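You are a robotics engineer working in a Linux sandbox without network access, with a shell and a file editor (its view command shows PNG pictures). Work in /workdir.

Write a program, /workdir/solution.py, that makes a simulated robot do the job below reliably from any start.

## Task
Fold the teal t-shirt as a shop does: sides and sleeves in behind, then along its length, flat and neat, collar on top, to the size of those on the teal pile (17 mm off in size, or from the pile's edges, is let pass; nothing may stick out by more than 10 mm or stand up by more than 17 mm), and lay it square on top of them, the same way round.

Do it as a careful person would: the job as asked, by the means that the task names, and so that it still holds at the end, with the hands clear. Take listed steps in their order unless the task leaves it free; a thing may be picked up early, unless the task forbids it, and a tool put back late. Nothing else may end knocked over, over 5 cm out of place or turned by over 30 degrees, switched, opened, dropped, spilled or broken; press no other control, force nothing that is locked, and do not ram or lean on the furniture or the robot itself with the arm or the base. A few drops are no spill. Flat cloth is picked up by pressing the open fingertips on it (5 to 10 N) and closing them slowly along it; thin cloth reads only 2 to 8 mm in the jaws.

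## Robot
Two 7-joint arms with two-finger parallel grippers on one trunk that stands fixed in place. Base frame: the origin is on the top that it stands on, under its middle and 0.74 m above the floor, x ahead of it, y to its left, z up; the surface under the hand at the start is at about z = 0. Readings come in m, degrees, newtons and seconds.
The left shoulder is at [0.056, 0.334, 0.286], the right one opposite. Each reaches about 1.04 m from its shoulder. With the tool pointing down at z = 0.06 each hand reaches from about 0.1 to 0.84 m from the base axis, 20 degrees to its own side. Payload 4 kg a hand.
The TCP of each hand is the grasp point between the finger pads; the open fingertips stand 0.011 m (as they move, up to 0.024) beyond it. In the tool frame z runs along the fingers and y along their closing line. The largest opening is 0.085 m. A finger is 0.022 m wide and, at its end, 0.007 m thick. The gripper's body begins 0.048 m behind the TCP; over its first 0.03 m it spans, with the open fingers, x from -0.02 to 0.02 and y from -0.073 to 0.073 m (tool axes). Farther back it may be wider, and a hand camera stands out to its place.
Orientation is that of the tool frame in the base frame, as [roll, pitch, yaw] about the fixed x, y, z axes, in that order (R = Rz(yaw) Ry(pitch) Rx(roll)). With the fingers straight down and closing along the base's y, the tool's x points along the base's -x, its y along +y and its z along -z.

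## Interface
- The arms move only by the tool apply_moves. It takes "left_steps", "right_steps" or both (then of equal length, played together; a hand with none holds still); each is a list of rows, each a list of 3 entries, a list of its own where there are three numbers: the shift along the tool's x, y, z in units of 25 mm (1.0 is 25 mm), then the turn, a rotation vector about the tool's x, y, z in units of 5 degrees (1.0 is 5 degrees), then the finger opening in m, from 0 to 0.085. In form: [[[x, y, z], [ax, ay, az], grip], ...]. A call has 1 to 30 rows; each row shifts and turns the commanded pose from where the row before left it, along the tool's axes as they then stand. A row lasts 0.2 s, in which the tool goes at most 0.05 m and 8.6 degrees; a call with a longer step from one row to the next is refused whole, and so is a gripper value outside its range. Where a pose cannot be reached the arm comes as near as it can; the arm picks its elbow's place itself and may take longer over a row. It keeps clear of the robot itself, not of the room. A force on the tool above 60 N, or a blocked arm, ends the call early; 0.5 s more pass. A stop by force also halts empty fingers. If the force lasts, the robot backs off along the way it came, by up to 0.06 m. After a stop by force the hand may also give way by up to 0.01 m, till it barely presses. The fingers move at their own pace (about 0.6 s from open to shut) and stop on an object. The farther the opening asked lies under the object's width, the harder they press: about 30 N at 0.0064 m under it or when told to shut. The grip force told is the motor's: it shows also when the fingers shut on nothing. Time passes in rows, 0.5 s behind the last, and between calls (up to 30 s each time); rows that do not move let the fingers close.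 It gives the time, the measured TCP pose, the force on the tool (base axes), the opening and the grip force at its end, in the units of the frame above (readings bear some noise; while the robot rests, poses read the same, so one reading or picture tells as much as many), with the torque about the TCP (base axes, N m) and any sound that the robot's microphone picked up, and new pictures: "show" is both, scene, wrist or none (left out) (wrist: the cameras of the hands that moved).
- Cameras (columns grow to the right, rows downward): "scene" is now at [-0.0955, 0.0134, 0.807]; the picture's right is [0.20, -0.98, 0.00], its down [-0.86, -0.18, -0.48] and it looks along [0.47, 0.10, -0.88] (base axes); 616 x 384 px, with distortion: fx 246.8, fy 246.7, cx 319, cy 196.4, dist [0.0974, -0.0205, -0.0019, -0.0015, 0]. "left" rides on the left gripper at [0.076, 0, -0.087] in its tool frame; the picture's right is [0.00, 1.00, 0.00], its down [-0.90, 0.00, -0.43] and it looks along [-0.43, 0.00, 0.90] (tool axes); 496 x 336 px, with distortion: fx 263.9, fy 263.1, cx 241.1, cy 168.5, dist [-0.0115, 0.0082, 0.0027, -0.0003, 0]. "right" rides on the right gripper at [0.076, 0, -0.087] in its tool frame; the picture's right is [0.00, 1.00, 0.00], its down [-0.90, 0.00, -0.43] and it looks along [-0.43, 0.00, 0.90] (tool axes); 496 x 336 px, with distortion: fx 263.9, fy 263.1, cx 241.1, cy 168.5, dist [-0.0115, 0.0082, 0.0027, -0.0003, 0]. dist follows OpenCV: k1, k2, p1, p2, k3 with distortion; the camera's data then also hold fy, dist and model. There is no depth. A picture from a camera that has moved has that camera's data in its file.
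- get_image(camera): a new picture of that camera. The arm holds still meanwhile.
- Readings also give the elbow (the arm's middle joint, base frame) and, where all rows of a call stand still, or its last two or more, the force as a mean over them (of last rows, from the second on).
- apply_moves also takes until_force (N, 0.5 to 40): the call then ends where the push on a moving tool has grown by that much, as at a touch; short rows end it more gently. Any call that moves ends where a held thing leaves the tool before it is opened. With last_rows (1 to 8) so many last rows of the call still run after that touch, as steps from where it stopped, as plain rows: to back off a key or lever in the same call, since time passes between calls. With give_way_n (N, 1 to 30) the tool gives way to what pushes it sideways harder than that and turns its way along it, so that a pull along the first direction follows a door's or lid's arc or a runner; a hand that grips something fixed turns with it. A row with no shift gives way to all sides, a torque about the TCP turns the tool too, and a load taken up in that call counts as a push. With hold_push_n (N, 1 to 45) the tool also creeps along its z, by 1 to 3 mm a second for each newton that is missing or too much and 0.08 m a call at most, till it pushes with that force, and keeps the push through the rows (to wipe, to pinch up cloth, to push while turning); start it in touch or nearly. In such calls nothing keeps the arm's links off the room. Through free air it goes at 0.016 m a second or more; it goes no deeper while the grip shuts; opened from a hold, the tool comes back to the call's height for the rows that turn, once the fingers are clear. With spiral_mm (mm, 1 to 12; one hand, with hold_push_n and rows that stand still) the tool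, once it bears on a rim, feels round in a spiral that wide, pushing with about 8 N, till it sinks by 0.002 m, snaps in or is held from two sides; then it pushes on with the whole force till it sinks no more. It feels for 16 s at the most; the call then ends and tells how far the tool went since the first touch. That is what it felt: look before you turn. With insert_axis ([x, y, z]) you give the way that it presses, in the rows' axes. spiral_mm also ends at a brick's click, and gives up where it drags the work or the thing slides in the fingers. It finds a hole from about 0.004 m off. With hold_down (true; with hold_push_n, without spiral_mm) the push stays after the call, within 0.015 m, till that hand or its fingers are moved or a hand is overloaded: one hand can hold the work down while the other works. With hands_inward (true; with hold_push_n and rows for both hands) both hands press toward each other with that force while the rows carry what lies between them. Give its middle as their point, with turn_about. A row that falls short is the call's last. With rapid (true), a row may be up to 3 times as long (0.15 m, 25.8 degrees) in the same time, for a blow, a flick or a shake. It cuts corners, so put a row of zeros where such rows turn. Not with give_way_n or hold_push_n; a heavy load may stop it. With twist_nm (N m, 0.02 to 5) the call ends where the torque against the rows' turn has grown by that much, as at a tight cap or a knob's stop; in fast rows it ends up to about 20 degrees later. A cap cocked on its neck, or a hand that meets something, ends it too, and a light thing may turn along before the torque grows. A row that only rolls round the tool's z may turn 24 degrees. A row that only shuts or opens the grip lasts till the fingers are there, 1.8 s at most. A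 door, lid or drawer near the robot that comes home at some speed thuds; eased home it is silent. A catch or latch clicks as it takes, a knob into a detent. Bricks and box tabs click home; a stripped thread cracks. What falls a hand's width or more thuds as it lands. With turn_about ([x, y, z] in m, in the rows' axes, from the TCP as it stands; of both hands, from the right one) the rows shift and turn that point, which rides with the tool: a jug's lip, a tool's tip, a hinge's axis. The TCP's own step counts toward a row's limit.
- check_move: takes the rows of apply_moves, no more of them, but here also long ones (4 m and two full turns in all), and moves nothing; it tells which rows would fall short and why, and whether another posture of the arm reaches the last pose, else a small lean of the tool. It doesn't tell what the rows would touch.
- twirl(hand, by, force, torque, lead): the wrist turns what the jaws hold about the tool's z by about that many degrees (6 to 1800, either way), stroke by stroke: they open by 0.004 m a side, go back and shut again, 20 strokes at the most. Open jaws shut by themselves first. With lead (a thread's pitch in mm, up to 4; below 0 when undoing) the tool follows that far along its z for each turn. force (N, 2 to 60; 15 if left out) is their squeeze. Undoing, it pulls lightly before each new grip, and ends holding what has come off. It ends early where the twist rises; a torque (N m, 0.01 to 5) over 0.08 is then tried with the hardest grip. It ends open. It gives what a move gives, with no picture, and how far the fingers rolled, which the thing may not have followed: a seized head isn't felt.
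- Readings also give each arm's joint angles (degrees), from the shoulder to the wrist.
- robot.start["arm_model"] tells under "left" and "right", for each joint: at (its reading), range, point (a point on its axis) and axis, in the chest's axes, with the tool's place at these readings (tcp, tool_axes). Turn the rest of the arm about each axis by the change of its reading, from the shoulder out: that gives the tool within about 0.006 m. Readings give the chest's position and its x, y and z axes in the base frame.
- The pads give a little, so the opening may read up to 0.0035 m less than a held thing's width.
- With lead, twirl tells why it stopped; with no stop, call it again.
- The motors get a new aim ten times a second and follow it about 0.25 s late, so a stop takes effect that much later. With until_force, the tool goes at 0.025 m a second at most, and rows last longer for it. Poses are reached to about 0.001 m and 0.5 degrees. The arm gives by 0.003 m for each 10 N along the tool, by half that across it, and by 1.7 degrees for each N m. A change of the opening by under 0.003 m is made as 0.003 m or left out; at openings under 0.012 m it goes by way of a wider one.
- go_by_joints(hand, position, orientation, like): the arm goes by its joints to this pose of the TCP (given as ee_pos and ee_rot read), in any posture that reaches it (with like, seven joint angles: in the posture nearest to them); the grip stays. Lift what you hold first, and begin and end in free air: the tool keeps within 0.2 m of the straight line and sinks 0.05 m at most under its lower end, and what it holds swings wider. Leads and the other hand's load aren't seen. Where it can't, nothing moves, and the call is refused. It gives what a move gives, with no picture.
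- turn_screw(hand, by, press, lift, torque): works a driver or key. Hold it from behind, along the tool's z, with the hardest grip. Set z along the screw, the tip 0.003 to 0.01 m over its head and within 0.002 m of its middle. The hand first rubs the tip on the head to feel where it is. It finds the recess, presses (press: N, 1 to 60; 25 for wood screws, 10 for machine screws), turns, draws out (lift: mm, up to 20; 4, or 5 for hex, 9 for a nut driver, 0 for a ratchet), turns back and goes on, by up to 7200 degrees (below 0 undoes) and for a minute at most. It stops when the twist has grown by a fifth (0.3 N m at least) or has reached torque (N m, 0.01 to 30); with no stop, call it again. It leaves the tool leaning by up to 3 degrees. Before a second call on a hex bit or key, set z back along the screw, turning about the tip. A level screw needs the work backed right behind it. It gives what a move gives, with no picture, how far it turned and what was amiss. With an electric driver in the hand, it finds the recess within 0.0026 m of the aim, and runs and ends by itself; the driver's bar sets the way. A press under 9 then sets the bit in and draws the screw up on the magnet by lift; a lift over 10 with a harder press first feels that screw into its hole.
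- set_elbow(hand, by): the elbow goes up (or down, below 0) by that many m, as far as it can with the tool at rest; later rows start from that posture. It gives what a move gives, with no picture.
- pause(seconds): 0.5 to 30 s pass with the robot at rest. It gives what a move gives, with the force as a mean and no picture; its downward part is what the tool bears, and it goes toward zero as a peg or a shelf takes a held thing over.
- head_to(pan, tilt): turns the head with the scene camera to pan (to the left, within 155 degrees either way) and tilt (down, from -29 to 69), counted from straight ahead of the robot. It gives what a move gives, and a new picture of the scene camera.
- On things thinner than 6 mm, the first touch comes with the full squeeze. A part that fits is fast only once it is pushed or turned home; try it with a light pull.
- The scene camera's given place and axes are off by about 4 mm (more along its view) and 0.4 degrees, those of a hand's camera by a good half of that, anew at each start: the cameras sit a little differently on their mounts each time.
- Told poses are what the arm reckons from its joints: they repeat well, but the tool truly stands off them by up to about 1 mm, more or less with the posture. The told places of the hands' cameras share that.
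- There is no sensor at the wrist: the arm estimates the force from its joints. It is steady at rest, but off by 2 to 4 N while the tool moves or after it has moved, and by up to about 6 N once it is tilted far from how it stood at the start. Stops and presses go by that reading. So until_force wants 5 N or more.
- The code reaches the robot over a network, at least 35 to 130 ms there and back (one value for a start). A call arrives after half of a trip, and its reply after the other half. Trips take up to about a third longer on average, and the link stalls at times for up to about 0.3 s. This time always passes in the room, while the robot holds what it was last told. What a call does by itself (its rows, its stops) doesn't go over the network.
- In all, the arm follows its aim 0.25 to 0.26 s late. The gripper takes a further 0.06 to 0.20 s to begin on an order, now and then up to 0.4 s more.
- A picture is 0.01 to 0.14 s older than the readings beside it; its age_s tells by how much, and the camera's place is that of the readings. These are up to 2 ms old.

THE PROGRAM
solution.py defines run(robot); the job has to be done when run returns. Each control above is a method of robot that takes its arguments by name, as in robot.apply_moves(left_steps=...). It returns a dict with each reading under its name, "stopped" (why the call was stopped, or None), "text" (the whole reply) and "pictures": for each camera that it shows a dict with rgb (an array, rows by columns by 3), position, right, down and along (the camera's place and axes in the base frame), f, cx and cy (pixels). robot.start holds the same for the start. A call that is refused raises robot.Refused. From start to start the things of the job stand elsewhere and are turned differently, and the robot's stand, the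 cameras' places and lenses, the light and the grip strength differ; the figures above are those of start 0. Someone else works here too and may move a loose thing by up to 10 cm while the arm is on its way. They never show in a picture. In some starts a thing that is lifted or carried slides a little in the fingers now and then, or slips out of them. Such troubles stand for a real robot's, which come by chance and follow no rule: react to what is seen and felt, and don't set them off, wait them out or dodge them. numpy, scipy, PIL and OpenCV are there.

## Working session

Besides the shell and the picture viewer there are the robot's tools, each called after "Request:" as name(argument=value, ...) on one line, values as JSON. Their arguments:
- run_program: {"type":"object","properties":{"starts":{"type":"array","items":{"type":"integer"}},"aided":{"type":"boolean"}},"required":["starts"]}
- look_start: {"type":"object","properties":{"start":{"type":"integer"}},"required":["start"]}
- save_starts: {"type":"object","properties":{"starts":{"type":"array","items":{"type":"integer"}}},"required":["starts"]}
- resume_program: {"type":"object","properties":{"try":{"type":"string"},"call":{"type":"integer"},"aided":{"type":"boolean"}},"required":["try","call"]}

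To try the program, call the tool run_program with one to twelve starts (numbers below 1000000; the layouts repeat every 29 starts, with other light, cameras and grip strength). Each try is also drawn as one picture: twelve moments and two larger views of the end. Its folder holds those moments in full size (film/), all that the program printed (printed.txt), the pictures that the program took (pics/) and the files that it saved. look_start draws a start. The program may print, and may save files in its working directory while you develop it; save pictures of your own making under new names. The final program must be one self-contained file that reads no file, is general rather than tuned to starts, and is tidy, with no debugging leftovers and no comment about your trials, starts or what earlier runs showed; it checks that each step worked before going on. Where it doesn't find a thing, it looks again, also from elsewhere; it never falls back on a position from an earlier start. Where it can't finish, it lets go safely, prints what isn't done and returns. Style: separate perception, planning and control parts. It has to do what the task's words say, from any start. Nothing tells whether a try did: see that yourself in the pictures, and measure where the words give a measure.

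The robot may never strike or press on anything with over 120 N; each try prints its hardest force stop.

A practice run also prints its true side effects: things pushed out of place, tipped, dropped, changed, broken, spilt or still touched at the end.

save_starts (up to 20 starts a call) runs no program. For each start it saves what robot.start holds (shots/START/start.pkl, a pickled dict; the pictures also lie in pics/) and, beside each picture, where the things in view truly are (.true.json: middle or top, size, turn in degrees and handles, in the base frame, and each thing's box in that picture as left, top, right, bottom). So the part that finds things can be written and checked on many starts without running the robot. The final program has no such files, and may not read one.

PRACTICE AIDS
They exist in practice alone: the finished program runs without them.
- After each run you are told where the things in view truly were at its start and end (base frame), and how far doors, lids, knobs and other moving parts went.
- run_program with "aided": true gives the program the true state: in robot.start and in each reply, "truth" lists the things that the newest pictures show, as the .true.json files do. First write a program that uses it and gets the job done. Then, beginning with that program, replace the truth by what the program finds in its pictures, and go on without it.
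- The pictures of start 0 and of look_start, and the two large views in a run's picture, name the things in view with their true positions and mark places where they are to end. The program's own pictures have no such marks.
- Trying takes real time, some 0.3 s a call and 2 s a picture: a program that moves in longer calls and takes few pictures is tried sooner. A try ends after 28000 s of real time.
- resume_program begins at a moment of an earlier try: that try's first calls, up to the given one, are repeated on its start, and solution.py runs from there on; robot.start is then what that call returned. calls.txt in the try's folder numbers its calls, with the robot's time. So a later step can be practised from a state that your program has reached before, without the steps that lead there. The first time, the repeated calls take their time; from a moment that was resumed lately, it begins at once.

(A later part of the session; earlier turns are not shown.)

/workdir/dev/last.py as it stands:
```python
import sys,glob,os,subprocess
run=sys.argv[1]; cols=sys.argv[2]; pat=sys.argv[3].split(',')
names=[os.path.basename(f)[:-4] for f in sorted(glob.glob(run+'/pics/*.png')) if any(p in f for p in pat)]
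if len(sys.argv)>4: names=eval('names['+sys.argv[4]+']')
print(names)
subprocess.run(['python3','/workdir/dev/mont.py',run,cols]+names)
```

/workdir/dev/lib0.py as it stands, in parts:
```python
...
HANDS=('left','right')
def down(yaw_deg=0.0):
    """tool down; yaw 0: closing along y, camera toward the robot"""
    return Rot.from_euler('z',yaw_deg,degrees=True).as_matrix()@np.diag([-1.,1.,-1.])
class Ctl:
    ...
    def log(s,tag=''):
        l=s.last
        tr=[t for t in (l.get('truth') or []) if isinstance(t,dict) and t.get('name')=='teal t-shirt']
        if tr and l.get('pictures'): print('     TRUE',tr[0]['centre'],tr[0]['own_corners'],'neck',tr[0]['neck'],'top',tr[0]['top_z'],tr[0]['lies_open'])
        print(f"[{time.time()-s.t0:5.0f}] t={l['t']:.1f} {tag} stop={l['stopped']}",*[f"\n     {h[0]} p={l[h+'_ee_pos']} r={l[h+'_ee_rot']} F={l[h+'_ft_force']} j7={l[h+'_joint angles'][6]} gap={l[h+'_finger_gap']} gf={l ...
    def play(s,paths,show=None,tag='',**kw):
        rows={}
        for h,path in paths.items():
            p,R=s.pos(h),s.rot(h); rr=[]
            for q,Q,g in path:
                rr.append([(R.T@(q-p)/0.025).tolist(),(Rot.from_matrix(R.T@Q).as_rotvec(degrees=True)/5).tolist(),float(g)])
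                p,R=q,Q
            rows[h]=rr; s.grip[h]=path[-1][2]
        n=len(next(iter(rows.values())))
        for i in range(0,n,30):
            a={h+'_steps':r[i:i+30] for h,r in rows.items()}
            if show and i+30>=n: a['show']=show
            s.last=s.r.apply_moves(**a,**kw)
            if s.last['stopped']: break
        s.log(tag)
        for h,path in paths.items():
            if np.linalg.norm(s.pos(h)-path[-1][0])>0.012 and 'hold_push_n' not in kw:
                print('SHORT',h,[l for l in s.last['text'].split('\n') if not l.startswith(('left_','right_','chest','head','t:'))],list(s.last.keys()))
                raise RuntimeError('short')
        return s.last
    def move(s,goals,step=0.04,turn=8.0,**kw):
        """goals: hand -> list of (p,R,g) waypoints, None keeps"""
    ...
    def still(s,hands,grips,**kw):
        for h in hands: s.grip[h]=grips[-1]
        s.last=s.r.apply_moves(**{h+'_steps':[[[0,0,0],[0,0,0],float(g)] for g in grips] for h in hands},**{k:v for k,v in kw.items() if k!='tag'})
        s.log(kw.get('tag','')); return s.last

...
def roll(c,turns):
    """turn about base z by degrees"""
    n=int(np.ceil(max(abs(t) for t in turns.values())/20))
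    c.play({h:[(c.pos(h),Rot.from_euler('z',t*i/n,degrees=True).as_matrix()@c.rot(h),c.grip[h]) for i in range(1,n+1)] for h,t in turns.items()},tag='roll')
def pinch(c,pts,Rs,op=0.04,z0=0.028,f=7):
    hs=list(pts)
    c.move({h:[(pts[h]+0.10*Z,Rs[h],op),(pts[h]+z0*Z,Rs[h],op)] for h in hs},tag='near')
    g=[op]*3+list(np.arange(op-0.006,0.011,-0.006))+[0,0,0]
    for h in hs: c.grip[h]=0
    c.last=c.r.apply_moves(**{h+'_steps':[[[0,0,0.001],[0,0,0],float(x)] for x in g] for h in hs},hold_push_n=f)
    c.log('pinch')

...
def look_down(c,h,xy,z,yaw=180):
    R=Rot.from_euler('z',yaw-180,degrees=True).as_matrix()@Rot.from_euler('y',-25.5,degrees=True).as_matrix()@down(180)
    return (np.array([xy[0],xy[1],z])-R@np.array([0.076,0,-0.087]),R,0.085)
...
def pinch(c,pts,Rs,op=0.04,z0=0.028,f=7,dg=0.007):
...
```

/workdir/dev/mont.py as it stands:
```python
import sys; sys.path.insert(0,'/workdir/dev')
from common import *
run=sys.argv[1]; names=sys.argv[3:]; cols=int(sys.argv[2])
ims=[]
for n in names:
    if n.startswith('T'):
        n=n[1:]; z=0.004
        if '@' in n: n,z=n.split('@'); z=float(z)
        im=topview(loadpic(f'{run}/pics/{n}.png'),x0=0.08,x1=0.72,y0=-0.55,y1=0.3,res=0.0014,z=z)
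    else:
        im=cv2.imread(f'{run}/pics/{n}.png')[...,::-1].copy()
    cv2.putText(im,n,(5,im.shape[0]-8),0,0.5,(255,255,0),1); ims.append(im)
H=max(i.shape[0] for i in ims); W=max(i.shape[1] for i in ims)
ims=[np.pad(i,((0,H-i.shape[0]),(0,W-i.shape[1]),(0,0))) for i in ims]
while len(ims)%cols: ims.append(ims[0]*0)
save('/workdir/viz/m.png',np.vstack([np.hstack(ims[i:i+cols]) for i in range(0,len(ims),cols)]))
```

View /workdir/viz/a.png

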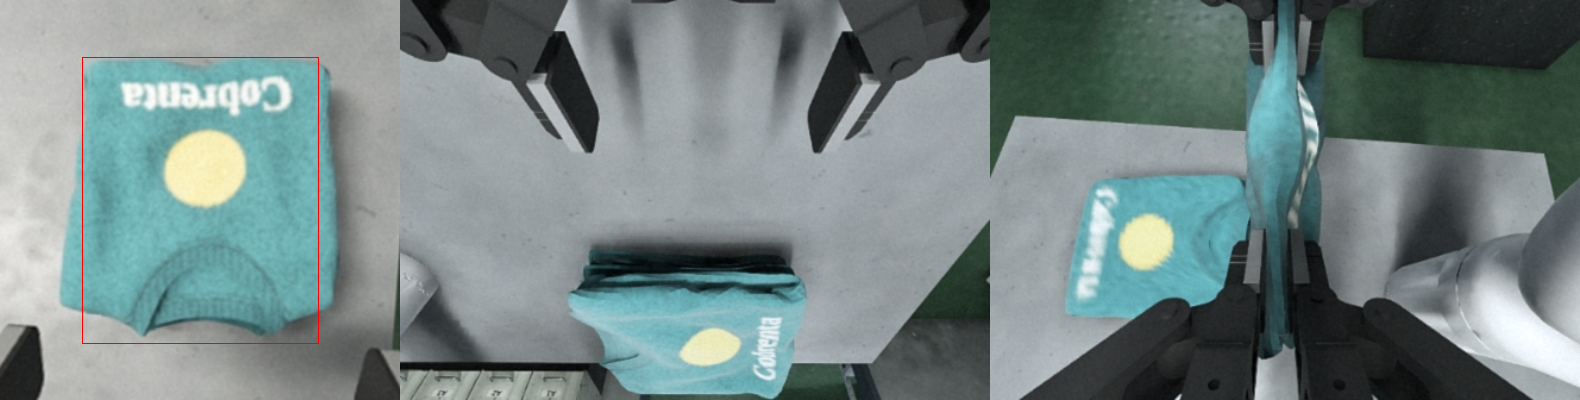

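```bash
cd /workdir; cat dev/lib0.py > solution.py; cat >> solution.py <<'E'
def run(robot):
    c=Ctl(robot)
    # left camera looks at the hem's cross-section from beyond the hem
    RL=Rot.from_euler('y',25,degrees=True).as_matrix()@down(180)
    c.move({'left':((0.655,0.02,0.05),RL,0.085),'right':((0.5,-0.2,0.2),down(90),0.0)},tag='look',show='wrist')
    c.move({'left':((0.6,0.2,0.15),down(180),0.0),'right':((0.595,-0.06,0.1),down(90),0.0)},tag='over')
    for x in(0.6,0.58,0.56):
        c.move({'right':[((x,-0.064,0.05),down(90),0.0),((x,-0.064,0.03),down(90),0.0)]},tag='down')
        c.last=robot.apply_moves(right_steps=[[[0,0,0],[0,0,0],0]]*6,hold_push_n=20); c.log('press')
        c.move({'right':((x,-0.064,0.05),down(90),0.0)},tag='up')
    c.move({'right':((0.5,-0.2,0.2),down(90),0.0)},tag='away')
    c.move({'left':((0.655,0.02,0.05),RL,0.085)},tag='look',show='wrist')
E
```

```text
(no output)
```

Request:
resume_program(try="006_start6", call=25, aided=true)

```text
start 6: the program crashed; ended at 65 s after 1 calls; force stops 0; side effects: none; picture: runs/013_start6/film.png
truly, at the start (base frame, m): teal t-shirt middle [0.384, 0.017, 0.002], its own corners (two of the hem, then the upper outer ends) [[0.615, -0.15, 0.002], [0.616, 0.183, 0.002], [0.27, 0.269, 0.003], [0.269, -0.235, 0.003]], the middle of its top edge [0.181, 0.017, 0.002], 100% lying open; folded teal t-shirt middle [0.383, -0.374, 0.031], turned 94.0 degrees; dye lot cards box middle [0.565, 0.385, 0.03], turned -90.0 degrees; folded teal t-shirt middle [0.371, -0.38, 0.01], turned 91.0 degrees; purple shade leaf middle [0.386, 0.495, 0.016], turned -91.0 degrees; orange shade leaf middle [0.312, 0.495, 0.016], turned -89.0 degrees; leaf rest middle [0.275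, 0.495, 0.007], turned -90.0 degrees; blue shade leaf middle [0.238, 0.495, 0.016], turned -93.0 degrees
truly, at the end (base frame, m): teal t-shirt middle [0.382, 0.02, 0.006], its own corners (two of the hem, then the upper outer ends) [[0.615, -0.035, 0.002], [0.601, 0.089, 0.002], [0.269, -0.016, 0.001], [0.267, 0.062, 0.006]], the middle of its top edge [0.182, 0.018, 0.002], 58% lying open; folded teal t-shirt middle [0.383, -0.374, 0.031], turned 94.0 degrees; folded teal t-shirt middle [0.371, -0.38, 0.01], turned 91.0 degrees; dye lot cards box middle [0.565, 0.385, 0.03], turned -90.0 degrees
     TRUE [0.382, 0.02, 0.006] [[0.615, -0.035, 0.002], [0.601, 0.089, 0.002], [0.269, -0.016, 0.001], [0.267, 0.062, 0.006]] neck [0.182, 0.018, 0.002] top 0.022 0.58
[    3] t=65.4 look stop=None 
     l p=[0.6229, 0.0475, 0.112] r=[-179.9, 19.8, -0.1] F=[1.1, -0.6, 1.1] j7=-24.9 gap=0.0851 gf=0.1 
     r p=[0.4997, -0.1917, 0.2248] r=[-179.9, 0.0, -75.1] F=[-1.1, 0.3, 1.4] j7=-69.6 gap=0.0 gf=33.3
SHORT left ['left hand out of reach, approached as far as the arm can: row 10 (row 10: joint 4, 6 at its end (1 is at the shoulder); short by 0.015 m and 1.0 degrees)', "left joints allow a turn about the tool's z of: [200.0, -150.0]", "right joints allow a turn about the tool's z of: [140.0, -320.0]"] ['stopped', 'text', 't', 'left_ee_pos', 'left_ee_rot', 'left_ft_force', 'left_torque', 'left_finger_gap', 'left_gripper_force', 'left_joint angles', 'left_elbow', 'left hand out of reach, approached as far as the arm can', 'right_ee_pos', 'right_ee_rot', 'right_ft_force', 'right_torque', 'right_finger_gap', 'right_gripper_force', 'right_joint angles', 'right_elbow', "left joints allow a turn about the tool's z of", "right joints allow a turn about the tool's z of", 'chest position',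 'chest axes', 'head pan, tilt', 'truth', 'pictures']
Traceback (most recent call last):
  File "solution.py", line 121, in run
    c.move({'left':((0.655,0.02,0.05),RL,0.085),'right':((0.5,-0.2,0.2),down(90),0.0)},tag='look',show='wrist')
    ~~~~~~^^^^^^^^^^^^^^^^^^^^^^^^^^^^^^^^^^^^^^^^^^^^^^^^^^^^^^^^^^^^^^^^^^^^^^^^^^^^^^^^^^^^^^^^^^^^^^^^^^^^^
  File "solution.py", line 52, in move
    return s.play(paths,**kw)
           ~~~~~~^^^^^^^^^^^^
  File "solution.py", line 35, in play
    raise RuntimeError('short')
RuntimeError: short
```

```bash
cd /workdir; R=$(ls -d runs/* | tail -1); python3 - <<E
import glob,cv2,numpy as np
f=sorted(glob.glob('$R/pics/*_left.png'))[1:]
cv2.imwrite('viz/a.png',np.hstack([cv2.resize(cv2.imread(x)[::-1,::-1],None,fx=1.5,fy=1.5,interpolation=cv2.INTER_CUBIC) for x in f]))
E
```

```text
(no output)
```

View /workdir/viz/a.png

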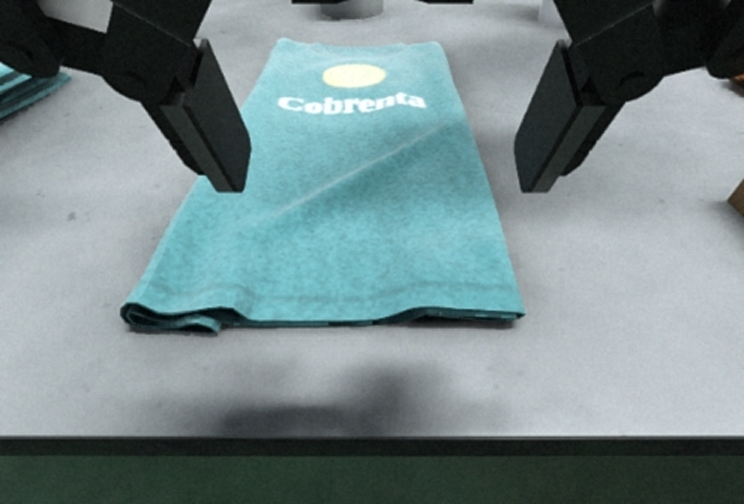

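```bash
cd /workdir; sed -i "s/RL=Rot.from_euler('y',25,/RL=Rot.from_euler('y',8,/; s/(0.655,0.02,0.05)/(0.645,0.02,0.05)/g" solution.py
```

```text
(no output)
```

Request:
resume_program(try="006_start6", call=25, aided=true)

```text
start 6: the program crashed; ended at 72 s after 5 calls; force stops 0; side effects: wash tee is still touched; picture: runs/014_start6/film.png
truly, at the start (base frame, m): teal t-shirt middle [0.384, 0.017, 0.002], its own corners (two of the hem, then the upper outer ends) [[0.615, -0.15, 0.002], [0.616, 0.183, 0.002], [0.27, 0.269, 0.003], [0.269, -0.235, 0.003]], the middle of its top edge [0.181, 0.017, 0.002], 100% lying open; folded teal t-shirt middle [0.383, -0.374, 0.031], turned 94.0 degrees; dye lot cards box middle [0.565, 0.385, 0.03], turned -90.0 degrees; folded teal t-shirt middle [0.371, -0.38, 0.01], turned 91.0 degrees; purple shade leaf middle [0.386, 0.495, 0.016], turned -91.0 degrees; orange shade leaf middle [0.312, 0.495, 0.016], turned -89.0 degrees; leaf rest middle [0.275, 0.495, 0.007], turned -90.0 degrees; blue shade leaf middle [0.238, 0.495, 0.016], turned -93.0 degrees
truly, at the end (base frame, m): teal t-shirt middle [0.382, 0.02, 0.006], its own corners (two of the hem, then the upper outer ends) [[0.616, -0.035, 0.002], [0.601, 0.089, 0.002], [0.27, -0.017, 0.001], [0.268, 0.062, 0.006]], the middle of its top edge [0.183, 0.017, 0.002], 58% lying open; dye lot cards box middle [0.565, 0.385, 0.03], turned -90.0 degrees; folded teal t-shirt middle [0.383, -0.374, 0.031], turned 94.0 degrees; folded teal t-shirt middle [0.371, -0.38, 0.01], turned 91.0 degrees; purple shade leaf middle [0.386, 0.495, 0.016], turned -91.0 degrees; orange shade leaf middle [0.312, 0.495, 0.016], turned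 -89.0 degrees
     TRUE [0.382, 0.02, 0.006] [[0.615, -0.035, 0.002], [0.601, 0.089, 0.002], [0.269, -0.016, 0.001], [0.267, 0.062, 0.006]] neck [0.182, 0.018, 0.002] top 0.022 0.58
[    2] t=65.6 look stop=None 
     l p=[0.6448, 0.02, 0.0503] r=[179.9, 7.9, -0.2] F=[1.0, -0.2, 1.2] j7=-19.8 gap=0.0851 gf=0.1 
     r p=[0.5, -0.199, 0.2003] r=[-180.0, 0.1, -90.3] F=[-1.6, 0.2, 0.5] j7=-79.6 gap=0.0 gf=33.3
[    4] t=68.1 over stop=None 
     l p=[0.6005, 0.1986, 0.1502] r=[-179.9, 0.3, 0.2] F=[0.8, -1.1, 1.9] j7=-2.4 gap=0.0 gf=32.5 
     r p=[0.5937, -0.0609, 0.0993] r=[-179.7, -0.1, -89.6] F=[-0.8, -0.8, 1.6] j7=-91.7 gap=0.0 gf=32.8
[    7] t=69.3 down stop=None 
     l p=[0.6005, 0.1987, 0.1502] r=[-179.9, 0.3, 0.2] F=[0.8, -1.1, 2.0] j7=-2.4 gap=0.0 gf=33.0 
     r p=[0.6003, -0.0641, 0.0306] r=[179.8, -0.1, -90.1] F=[-0.3, 0.0, 2.1] j7=-89.5 gap=0.0 gf=33.0
[   13] t=71.1 press stop=None 
     l p=[0.6004, 0.1988, 0.1504] r=[-179.9, 0.2, 0.2] F=[0.8, -1.2, 2.0] j7=-2.3 gap=0.0 gf=32.7 
     r p=[0.6021, -0.0633, 0.0272] r=[-179.7, 0.2, -90.2] F=[-3.9, -2.3, 19.7] j7=-89.3 gap=0.0 gf=32.3
[   16] t=71.9 up stop=None 
     l p=[0.6005, 0.1987, 0.1501] r=[-179.9, 0.3, 0.2] F=[0.8, -1.1, 1.9] j7=-2.4 gap=0.0 gf=33.1 
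     r p=[0.5979, -0.0639, 0.0381] r=[179.8, -0.3, -90.2] F=[0.7, 0.0, 0.8] j7=-90.0 gap=0.0 gf=32.9
SHORT right ["right joints allow a turn about the tool's z of: [90.0, -320.0]"] ['stopped', 'text', 't', 'left_ee_pos', 'left_ee_rot', 'left_ft_force', 'left_torque', 'left_finger_gap', 'left_gripper_force', 'left_joint angles', 'left_elbow', 'right_ee_pos', 'right_ee_rot', 'right_ft_force', 'right_torque', 'right_finger_gap', 'right_gripper_force', 'right_joint angles', 'right_elbow', "right joints allow a turn about the tool's z of", 'chest position', 'chest axes', 'head pan, tilt', 'truth', 'pictures']
Traceback (most recent call last):
  File "solution.py", line 126, in run
    c.move({'right':((x,-0.064,0.05),down(90),0.0)},tag='up')
    ~~~~~~^^^^^^^^^^^^^^^^^^^^^^^^^^^^^^^^^^^^^^^^^^^^^^^^^^^
  File "solution.py", line 52, in move
    return s.play(paths,**kw)
           ~~~~~~^^^^^^^^^^^^
  File "solution.py", line 35, in play
    raise RuntimeError('short')
RuntimeError: short
```

```bash
cd /workdir; R=$(ls -d runs/* | tail -1); python3 - <<E
import glob,cv2,numpy as np
f=sorted(glob.glob('$R/pics/*_left.png'))[1:]
cv2.imwrite('viz/a.png',np.hstack([cv2.resize(cv2.imread(x)[::-1,::-1],None,fx=1.5,fy=1.5,interpolation=cv2.INTER_CUBIC) for x in f]))
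E
```

```text
(no output)
```

View /workdir/viz/a.png

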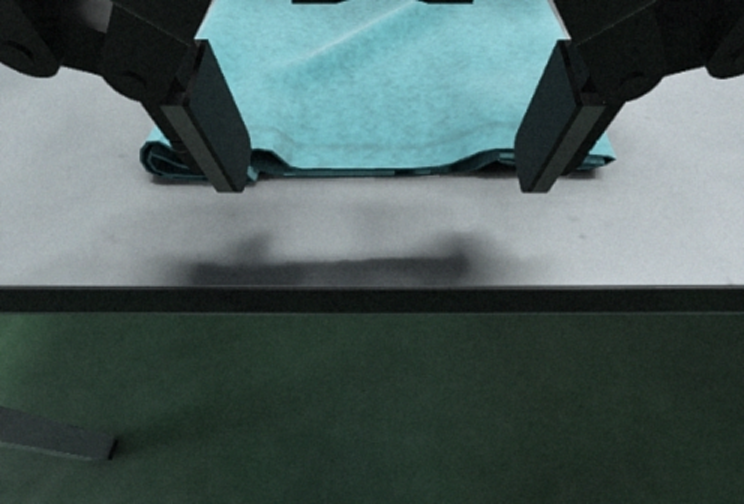

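```bash
cd /workdir; sed -i "s/c.move({'right':((x,-0.064,0.05),down(90),0.0)},tag='up')/c.last=robot.apply_moves(right_steps=[[[0,0,-1.2],[0,0,0],0]])/" solution.py;  sed -i "s/(0.645,0.02,0.05)/(0.645,-0.05,0.06)/g; s/from_euler('y',8,/from_euler('y',0,/" solution.py
```

```text
(no output)
```

Request:
resume_program(try="006_start6", call=25, aided=true)

```text
start 6: the program ran to its end; ended at 83 s after 13 calls; force stops 0; side effects: none; picture: runs/015_start6/film.png
truly, at the start (base frame, m): teal t-shirt middle [0.384, 0.017, 0.002], its own corners (two of the hem, then the upper outer ends) [[0.615, -0.15, 0.002], [0.616, 0.183, 0.002], [0.27, 0.269, 0.003], [0.269, -0.235, 0.003]], the middle of its top edge [0.181, 0.017, 0.002], 100% lying open; folded teal t-shirt middle [0.383, -0.374, 0.031], turned 94.0 degrees; dye lot cards box middle [0.565, 0.385, 0.03], turned -90.0 degrees; folded teal t-shirt middle [0.371, -0.38, 0.01], turned 91.0 degrees; purple shade leaf middle [0.386, 0.495, 0.016], turned -91.0 degrees; orange shade leaf middle [0.312, 0.495, 0.016], turned -89.0 degrees; leaf rest middle [0.275, 0.495, 0.007], turned -90.0 degrees; blue shade leaf middle [0.238, 0.495, 0.016], turned -93.0 degrees
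truly, at the end (base frame, m): teal t-shirt middle [0.383, 0.02, 0.006], its own corners (two of the hem, then the upper outer ends) [[0.617, -0.036, 0.002], [0.601, 0.089, 0.002], [0.271, -0.017, 0.001], [0.269, 0.061, 0.006]], the middle of its top edge [0.184, 0.016, 0.002], 58% lying open; folded teal t-shirt middle [0.383, -0.374, 0.031], turned 94.0 degrees; folded teal t-shirt middle [0.371, -0.38, 0.01], turned 91.0 degrees; dye lot cards box middle [0.565, 0.385, 0.03], turned -90.0 degrees
002] top 0.022 0.58
[    3] t=65.6 look stop=None 
     l p=[0.6446, -0.0495, 0.0603] r=[-179.9, 0.1, -0.1] F=[0.8, 0.0, 1.4] j7=-26.9 gap=0.0851 gf=0.1 
     r p=[0.5001, -0.1998, 0.2007] r=[179.9, 0.0, -90.2] F=[-1.0, 0.4, 1.1] j7=-79.6 gap=0.0 gf=33.3
[    4] t=67.6 over stop=None 
     l p=[0.5998, 0.1997, 0.15] r=[179.7, 0.1, -0.2] F=[0.7, -0.2, 2.1] j7=-2.2 gap=0.0 gf=32.8 
     r p=[0.5948, -0.06, 0.099] r=[-179.9, -0.3, -90.0] F=[-1.1, 0.4, 2.2] j7=-92.5 gap=0.0 gf=32.8
[    6] t=68.8 down stop=None 
     l p=[0.6005, 0.1999, 0.1491] r=[179.9, 0.2, -0.2] F=[0.2, -0.1, 2.0] j7=-2.3 gap=0.0 gf=32.6 
     r p=[0.5997, -0.0632, 0.0304] r=[180.0, 0.3, -90.0] F=[-0.5, -0.7, 1.2] j7=-89.0 gap=0.0 gf=33.1
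[   13] t=70.5 press stop=None 
     l p=[0.6005, 0.1999, 0.1493] r=[179.9, 0.2, -0.2] F=[0.3, -0.1, 2.0] j7=-2.3 gap=0.0 gf=32.6 
     r p=[0.6016, -0.0625, 0.0273] r=[-179.5, 0.5, -89.9] F=[-5.7, -1.3, 20.1] j7=-88.8 gap=0.0 gf=33.3
[   18] t=72.5 down stop=None 
     l p=[0.6005, 0.2, 0.1491] r=[179.9, 0.2, -0.2] F=[0.3, 0.0, 2.0] j7=-2.3 gap=0.0 gf=33.0 
     r p=[0.58, -0.064, 0.0305] r=[-179.9, 0.3, -90.0] F=[-1.6, 0.3, 1.3] j7=-88.3 gap=0.0 gf=33.6
[   24] t=74.3 press stop=None 
     l p=[0.6005, 0.1999, 0.1493] r=[179.9, 0.2, -0.2] F=[0.3, 0.0, 2.0] j7=-2.3 gap=0.0 gf=33.0 
     r p=[0.5819, -0.0627, 0.0274] r=[180.0, 0.2, -89.9] F=[-7.0, -2.1, 18.9] j7=-88.6 gap=0.0 gf=32.5
[   30] t=76.1 down stop=None 
     l p=[0.6004, 0.1999, 0.149] r=[179.9, 0.2, -0.2] F=[0.3, 0.0, 2.0] j7=-2.3 gap=0.0 gf=32.8 
     r p=[0.5599, -0.0653, 0.031] r=[-180.0, -0.3, -89.9] F=[-1.1, 0.1, 0.3] j7=-88.4 gap=0.0 gf=33.2
[   36] t=77.9 press stop=None 
     l p=[0.6005, 0.2, 0.1493] r=[179.9, 0.2, -0.2] F=[0.3, 0.1, 2.1] j7=-2.3 gap=0.0 gf=32.5 
     r p=[0.5613, -0.0642, 0.0271] r=[-179.7, -0.1, -89.9] F=[-6.1, -0.9, 20.5] j7=-88.1 gap=0.0 gf=32.7
[   40] t=80.5 away stop=None 
     l p=[0.6005, 0.1999, 0.149] r=[179.9, 0.2, -0.2] F=[0.3, 0.0, 2.1] j7=-2.3 gap=0.0 gf=32.9 
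     r p=[0.5007, -0.2001, 0.2007] r=[180.0, 0.3, -90.0] F=[-1.3, 0.7, 0.7] j7=-79.8 gap=0.0 gf=32.7
     TRUE [0.383, 0.02, 0.006] [[0.617, -0.036, 0.002], [0.601, 0.089, 0.002], [0.271, -0.017, 0.001], [0.269, 0.061, 0.006]] neck [0.184, 0.016, 0.002] top 0.02 0.58
[   42] t=82.6 look stop=None 
     l p=[0.6458, -0.0507, 0.06] r=[-179.8, 0.0, -0.1] F=[-0.1, 0.5, 0.4] j7=-27.2 gap=0.0849 gf=0.1 
     r p=[0.5008, -0.2002, 0.2007] r=[179.9, 0.1, -90.0] F=[-1.3, 0.5, 1.5] j7=-79.9 gap=0.0 gf=32.8
```

```bash
cd /workdir; R=$(ls -d runs/* | tail -1); python3 - <<E
import glob,cv2,numpy as np
f=sorted(glob.glob('$R/pics/*_left.png'))[1:]
cv2.imwrite('viz/a.png',np.hstack([cv2.resize(cv2.imread(x)[::-1,::-1][:220],None,fx=1.5,fy=1.5,interpolation=cv2.INTER_CUBIC) for x in f]))
E
```

```text
(no output)
```

View /workdir/viz/a.png

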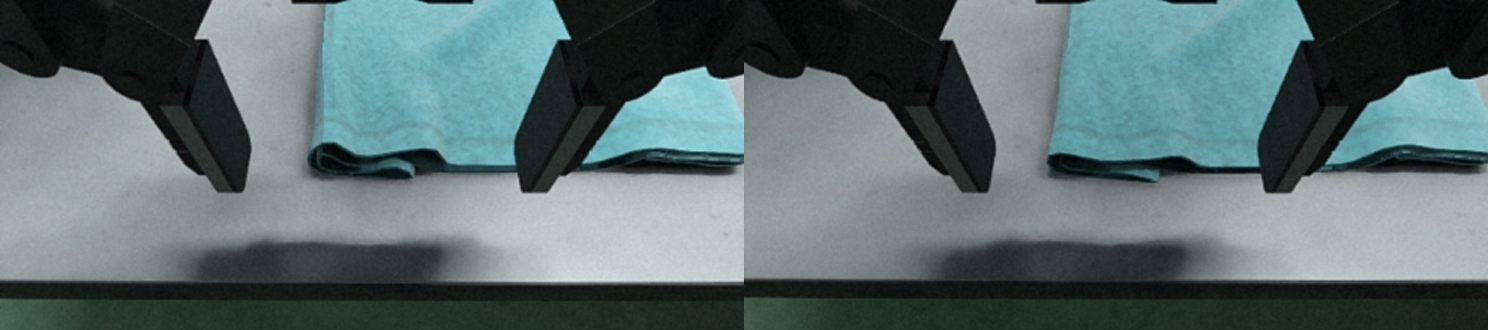

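```bash
cd /workdir; sed -i 's/-path\[-1\]\[0\])>0.012/-path[-1][0])>0.02/' dev/lib0.py; cat dev/lib0.py > solution.py; cat >> solution.py <<'E'
def run(robot):
    c=Ctl(robot)
    roll(c,{'left':180,'right':-180})
    R=down(180)
    pts={'right':np.array([0.213,0.017-0.095,0]),'left':np.array([0.595,0.017-0.095,0])}
    c.move({'left':((0.585,0.1,0.2),R,0.06),'right':((0.25,-0.15,0.2),R,0.06)},tag='swap')
    pinch(c,pts,{h:R for h in pts},op=0.06,f=8,dg=0.005)
    c.move({h:(p+(T+0.03)*Z+0.02*Y,R,0) for h,p in pts.items()},step=0.02,tag='lift',show='wrist')
    c.move({h:(p+(T+0.155)*Z+0.155*Y,R,0) for h,p in pts.items()},step=0.03,tag='apex',show='wrist')
    c.move({h:[(p+(T+0.012)*Z,R,0),(p+(T+0.012)*Z-0.012*Y,R,0)] for h,p in pts.items()},step=0.02,tag='lay',show='wrist')
    c.still(HANDS,[0.025],tag='open')
    c.move({h:[(p+(T+0.018)*Z-0.05*Y,R,0.025),(p+0.1*Z-0.05*Y,R,0.085)] for h,p in pts.items()},step=0.02,tag='above')
    c.move({'left':((0.645,-0.07,0.06),R,0.085),'right':((0.3,-0.15,0.3),R,0.085)},show='wrist',tag='look')
E
```

```text
(no output)
```

Request:
run_program(starts=[6], aided=true)

```text
start 6: the program ran to its end; ended at 28 s after 10 calls; force stops 0; side effects: none; picture: runs/016_start6/film.png
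truly, at the start (base frame, m): teal t-shirt middle [0.384, 0.017, 0.002], its own corners (two of the hem, then the upper outer ends) [[0.615, -0.15, 0.002], [0.616, 0.183, 0.002], [0.27, 0.269, 0.003], [0.269, -0.235, 0.003]], the middle of its top edge [0.181, 0.017, 0.002], 100% lying open; folded teal t-shirt middle [0.383, -0.374, 0.031], turned 94.0 degrees; dye lot cards box middle [0.565, 0.385, 0.03], turned -90.0 degrees; folded teal t-shirt middle [0.371, -0.38, 0.01], turned 91.0 degrees; purple shade leaf middle [0.386, 0.495, 0.016], turned -91.0 degrees; orange shade leaf middle [0.312, 0.495, 0.016], turned -89.0 degrees; leaf rest middle [0.275, 0.495, 0.007], turned -90.0 degrees; blue shade leaf middle [0.238, 0.495, 0.016], turned -93.0 degrees
truly, at the end (base frame, m): teal t-shirt middle [0.382, 0.008, 0.005], its own corners (two of the hem, then the upper outer ends) [[0.614, -0.055, 0.002], [0.614, 0.145, 0.002], [0.267, 0.231, 0.002], [0.276, 0.009, 0.001]], the middle of its top edge [0.183, -0.023, 0.002], 81% lying open; folded teal t-shirt middle [0.383, -0.374, 0.031], turned 94.0 degrees; folded teal t-shirt middle [0.371, -0.38, 0.01], turned 91.0 degrees
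0.0783, 0.0233] r=[179.9, -0.1, 0.0] F=[0.2, -0.2, 0.6] j7=-14.3 gap=0.0605 gf=0.1 
     r p=[0.2122, -0.0787, 0.0222] r=[179.7, 0.3, 0.0] F=[-0.2, -0.7, 1.7] j7=18.8 gap=0.06 gf=0.1
[   41] t=16.5 pinch stop=None 
     l p=[0.5974, -0.0788, 0.0266] r=[179.7, 0.0, -0.2] F=[0.5, 0.5, 7.7] j7=-14.4 gap=0.0037 gf=41.4 
     r p=[0.2131, -0.0777, 0.0263] r=[-179.9, 0.1, 0.3] F=[-0.4, 0.4, 8.3] j7=18.9 gap=0.0044 gf=6.4
     TRUE [0.383, 0.013, 0.008] [[0.614, -0.097, 0.002], [0.616, 0.154, 0.002], [0.272, 0.243, 0.002], [0.262, -0.182, 0.002]] neck [0.181, -0.006, 0.002] top 0.051 0.86
[   47] t=17.5 lift stop=None 
     l p=[0.5931, -0.0575, 0.048] r=[-179.8, -0.1, 0.3] F=[0.5, -0.4, 0.7] j7=-12.9 gap=0.0037 gf=40.8 
     r p=[0.2117, -0.0587, 0.0511] r=[180.0, 0.2, -0.3] F=[-1.0, 0.2, -0.2] j7=8.5 gap=0.0044 gf=5.7
     TRUE [0.384, 0.094, 0.072] [[0.616, 0.065, 0.115], [0.616, 0.155, 0.002], [0.272, 0.243, 0.002], [0.265, 0.058, 0.028]] neck [0.183, 0.067, 0.085] top 0.18 0.35
[   56] t=19.5 apex stop=None 
     l p=[0.5953, 0.0771, 0.18] r=[180.0, 0.1, -0.1] F=[-0.1, -2.3, 0.8] j7=-5.2 gap=0.0037 gf=40.8 
     r p=[0.2133, 0.0775, 0.1793] r=[-180.0, 0.0, 0.3] F=[0.1, -0.3, 0.6] j7=-27.3 gap=0.0044 gf=6.1
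     TRUE [0.382, 0.009, 0.007] [[0.615, -0.06, 0.002], [0.614, 0.145, 0.002], [0.267, 0.231, 0.002], [0.276, 0.009, 0.001]] neck [0.182, -0.023, 0.002] top 0.037 0.77
[   76] t=22.7 lay stop=None 
     l p=[0.5945, -0.0899, 0.0356] r=[-179.9, -0.2, -0.1] F=[0.5, 0.3, 1.3] j7=-22.4 gap=0.0037 gf=40.7 
     r p=[0.212, -0.0898, 0.0369] r=[180.0, -0.2, -0.2] F=[0.8, 0.7, 0.9] j7=14.0 gap=0.0044 gf=5.7
[   79] t=23.9 open stop=None 
     l p=[0.5956, -0.09, 0.0353] r=[-179.9, -0.1, -0.1] F=[0.5, -0.1, 0.6] j7=-22.4 gap=0.0248 gf=0.2 
     r p=[0.212, -0.0897, 0.0368] r=[180.0, -0.2, -0.2] F=[0.6, 0.5, 1.0] j7=14.0 gap=0.0253 gf=0.1
[   83] t=26.0 above stop=None 
     l p=[0.595, -0.1281, 0.1004] r=[179.9, 0.0, 0.2] F=[-0.1, -0.7, 1.6] j7=-31.1 gap=0.0851 gf=0.1 
     r p=[0.2133, -0.1279, 0.0993] r=[180.0, -0.1, -0.2] F=[-1.6, -0.9, 0.6] j7=4.7 gap=0.0851 gf=0.0
     TRUE [0.382, 0.008, 0.005] [[0.614, -0.055, 0.002], [0.614, 0.145, 0.002], [0.267, 0.231, 0.002], [0.276, 0.009, 0.001]] neck [0.183, -0.023, 0.002] top 0.021 0.81
[   85] t=27.8 look stop=None 
     l p=[0.6448, -0.0696, 0.0594] r=[179.9, 0.1, 0.2] F=[1.3, -0.5, 1.9] j7=-24.5 gap=0.0851 gf=0.1 
     r p=[0.301, -0.1499, 0.2996] r=[180.0, 0.1, -0.1] F=[-1.3, -0.1, 0.1] j7=-7.9 gap=0.0851 gf=0.0
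```

```bash
cd /workdir; R=$(ls -d runs/* | tail -1); grep -A2 -E "pinch|TRUE" $R/printed.txt | cut -c1-200 | head -14; python3 dev/last.py $R 4 _left.png,_right.png 2:; python3 -c "
import cv2; i=cv2.imread('viz/m.png'); cv2.imwrite('viz/m.png',cv2.resize(i,None,fx=.8,fy=.8,interpolation=cv2.INTER_AREA))"
```

```text
[   41] t=16.5 pinch stop=None 
     l p=[0.5974, -0.0788, 0.0266] r=[179.7, 0.0, -0.2] F=[0.5, 0.5, 7.7] j7=-14.4 gap=0.0037 gf=41.4 
     r p=[0.2131, -0.0777, 0.0263] r=[-179.9, 0.1, 0.3] F=[-0.4, 0.4, 8.3] j7=18.9 gap=0.0044 gf=6.4
     TRUE [0.383, 0.013, 0.008] [[0.614, -0.097, 0.002], [0.616, 0.154, 0.002], [0.272, 0.243, 0.002], [0.262, -0.182, 0.002]] neck [0.181, -0.006, 0.002] top 0.051 0.86
[   47] t=17.5 lift stop=None 
     l p=[0.5931, -0.0575, 0.048] r=[-179.8, -0.1, 0.3] F=[0.5, -0.4, 0.7] j7=-12.9 gap=0.0037 gf=40.8 
--
     TRUE [0.384, 0.094, 0.072] [[0.616, 0.065, 0.115], [0.616, 0.155, 0.002], [0.272, 0.243, 0.002], [0.265, 0.058, 0.028]] neck [0.183, 0.067, 0.085] top 0.18 0.35
[   56] t=19.5 apex stop=None 
     l p=[0.5953, 0.0771, 0.18] r=[180.0, 0.1, -0.1] F=[-0.1, -2.3, 0.8] j7=-5.2 gap=0.0037 gf=40.8 
--
     TRUE [0.382, 0.009, 0.007] [[0.615, -0.06, 0.002], [0.614, 0.145, 0.002], [0.267, 0.231, 0.002], [0.276, 0.009, 0.001]] neck [0.182, -0.023, 0.002] top 0.037 0.77
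[   76] t=22.7 lay stop=None 
     l p=[0.5945, -0.0899, 0.0356] r=[-179.9, -0.2, -0.1] F=[0.5, 0.3, 1.3] j7=-22.4 gap=0.0037 gf=40.7 
['007_left', '007_right', '008_left', '008_right', '009_left', '009_right', '013_left', '013_right']
```

View /workdir/viz/m.png

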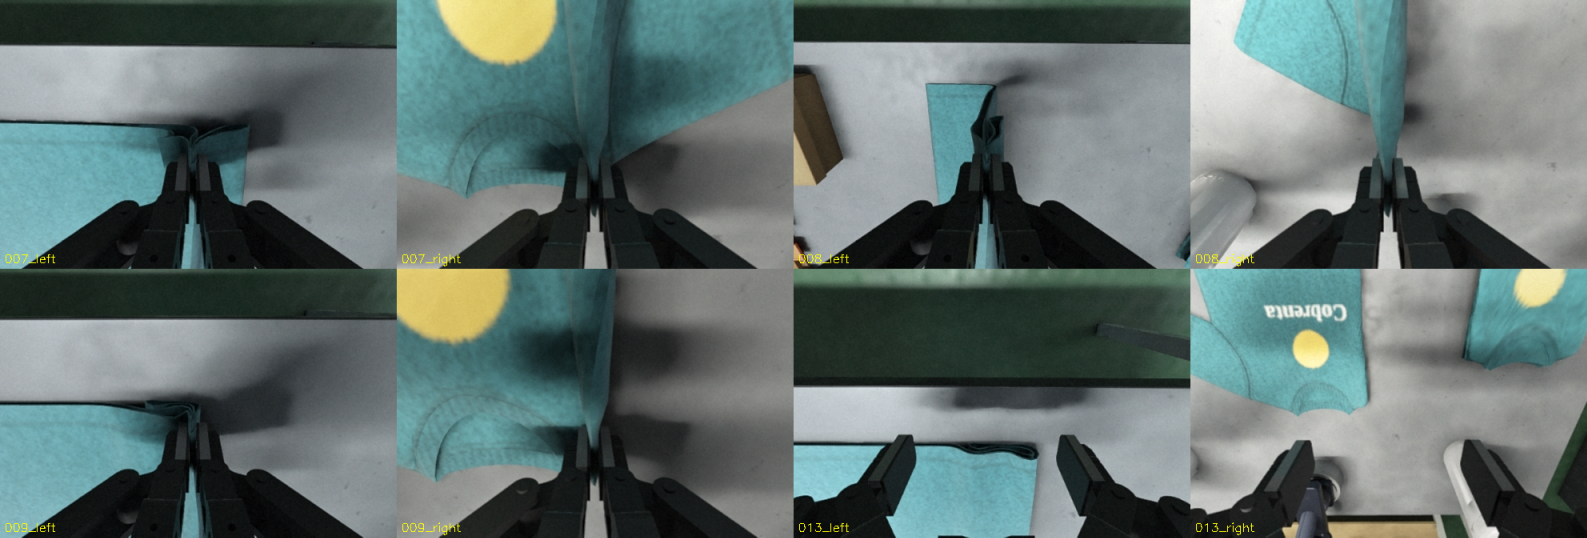

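```bash
cd /workdir; R=$(ls -d runs/* | tail -1); python3 - <<E
import glob,cv2,numpy as np
f=sorted(glob.glob('$R/pics/*_left.png'))[1:]
b=[(130,230,160,330),(90,215,160,330),(130,230,160,330),(170,270,160,330)]
ims=[cv2.resize(cv2.imread(x)[y0:y0+125,x0:x1],None,fx=4,fy=4,interpolation=cv2.INTER_CUBIC) for x,(y0,y1,x0,x1) in zip(f,b)]
ims=[(255*(i/255.)**0.6).astype(np.uint8) for i in ims]
cv2.imwrite('viz/a.png',np.vstack([np.hstack(ims[:2]),np.hstack(ims[2:])])[::1])
E
```

```text
(no output)
```

View /workdir/viz/a.png

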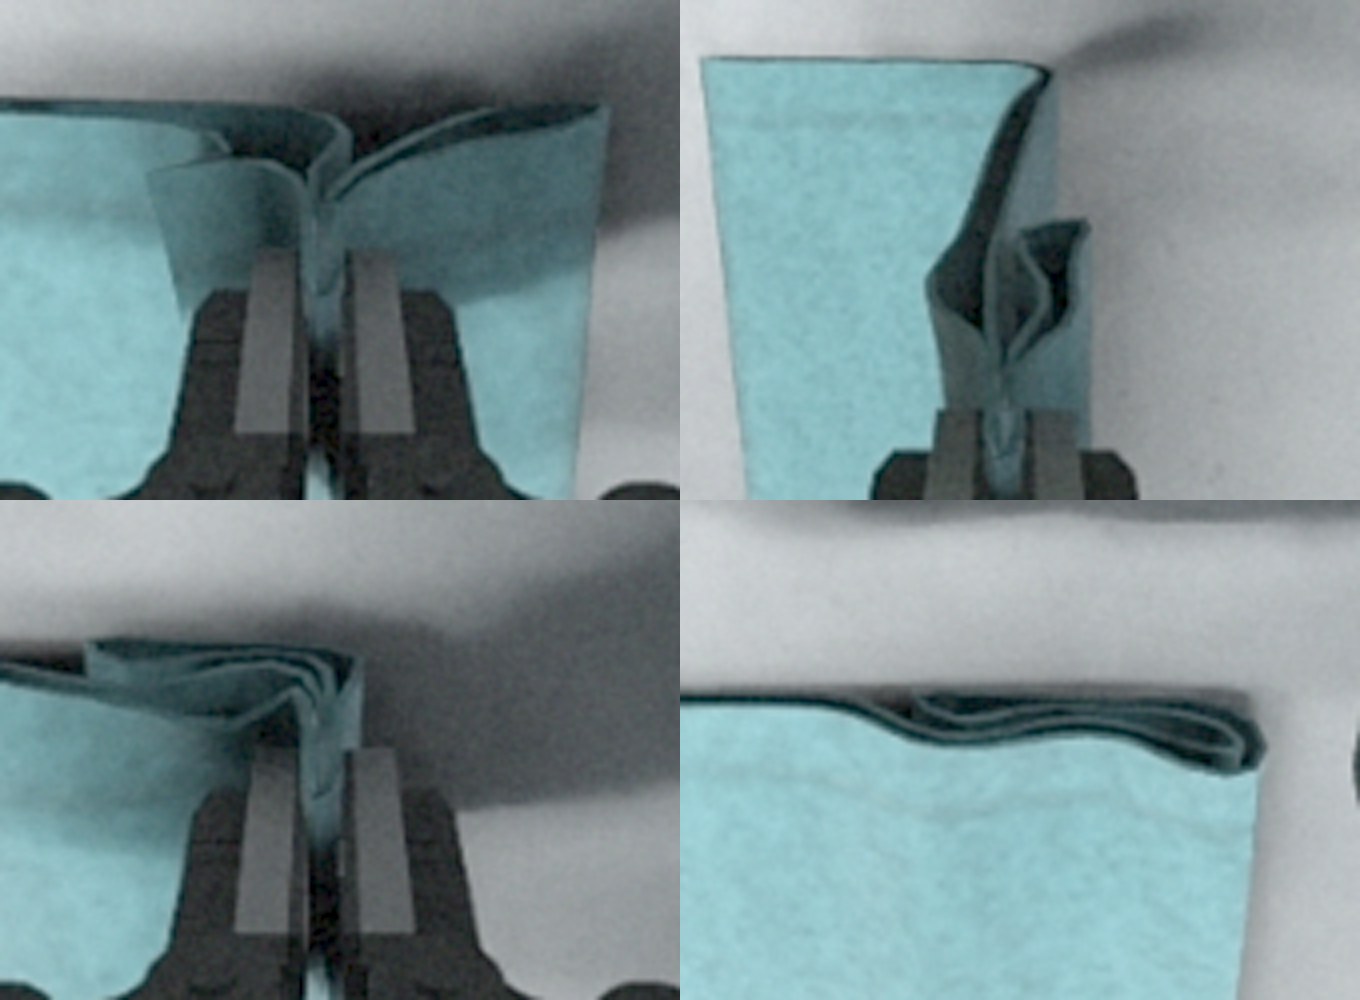

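```bash
cd /workdir; cat dev/lib0.py > solution.py; cat >> solution.py <<'E'
def run(robot):
    c=Ctl(robot)
    tr=robot.start['truth']
    sh=[t for t in tr if t['name']=='teal t-shirt'][0]
    pl=max([t for t in tr if t['name'].startswith('folded')],key=lambda t:t['centre'][2])
    print(pl)
    eul=lambda R:Rot.from_matrix(R).as_euler('xyz',degrees=True).tolist()
    c.last=robot.go_by_joints(hand='left',position=[0.42,0.30,0.28],orientation=eul(down(180)),like=[-45,35,-80,95,35,80,-40]); c.log('L'); print(c.last['left_joint angles'],c.last['left_elbow'])
    C=np.array(pl['centre'])
    p,R,g=look_down(c,'right',C,0.46)
    c.last=robot.go_by_joints(hand='right',position=p.tolist(),orientation=eul(R),like=[-45,35,-80,95,35,60,-40]); c.log('R'); print(c.last['right_joint angles'],c.last['right_elbow'])
    robot.get_image(camera='right')
    c.move({'right':look_down(c,'right',C-0.06*X+0.1*Y,0.34)},show='wrist',tag='pile2')
    c.move({'right':look_down(c,'right',np.array(sh['centre'])+0.012*X,0.46)},show='both',tag='shirt'); print(c.last['right_joint angles'],c.last['right_elbow'])
    a=np.radians(pl['yaw']-90); u=np.array([np.cos(a),np.sin(a),0]); E=C+0.108*u; E[2]=0.042
    c.move({'right':[(E+0.2*Z,down(180),0),(E+(T+0.005)*Z,down(180),0)]},tag='abovepile')
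    c.last=robot.apply_moves(right_steps=[[[0,0,0],[0,0,0],0]]*6,hold_push_n=12,show='wrist'); c.log('press'); print([t for t in c.last['truth'] if t['name'].startswith('folded')])
    c.move({'right':(E+0.2*Z,down(180),0)})
E
```

```text
(no output)
```

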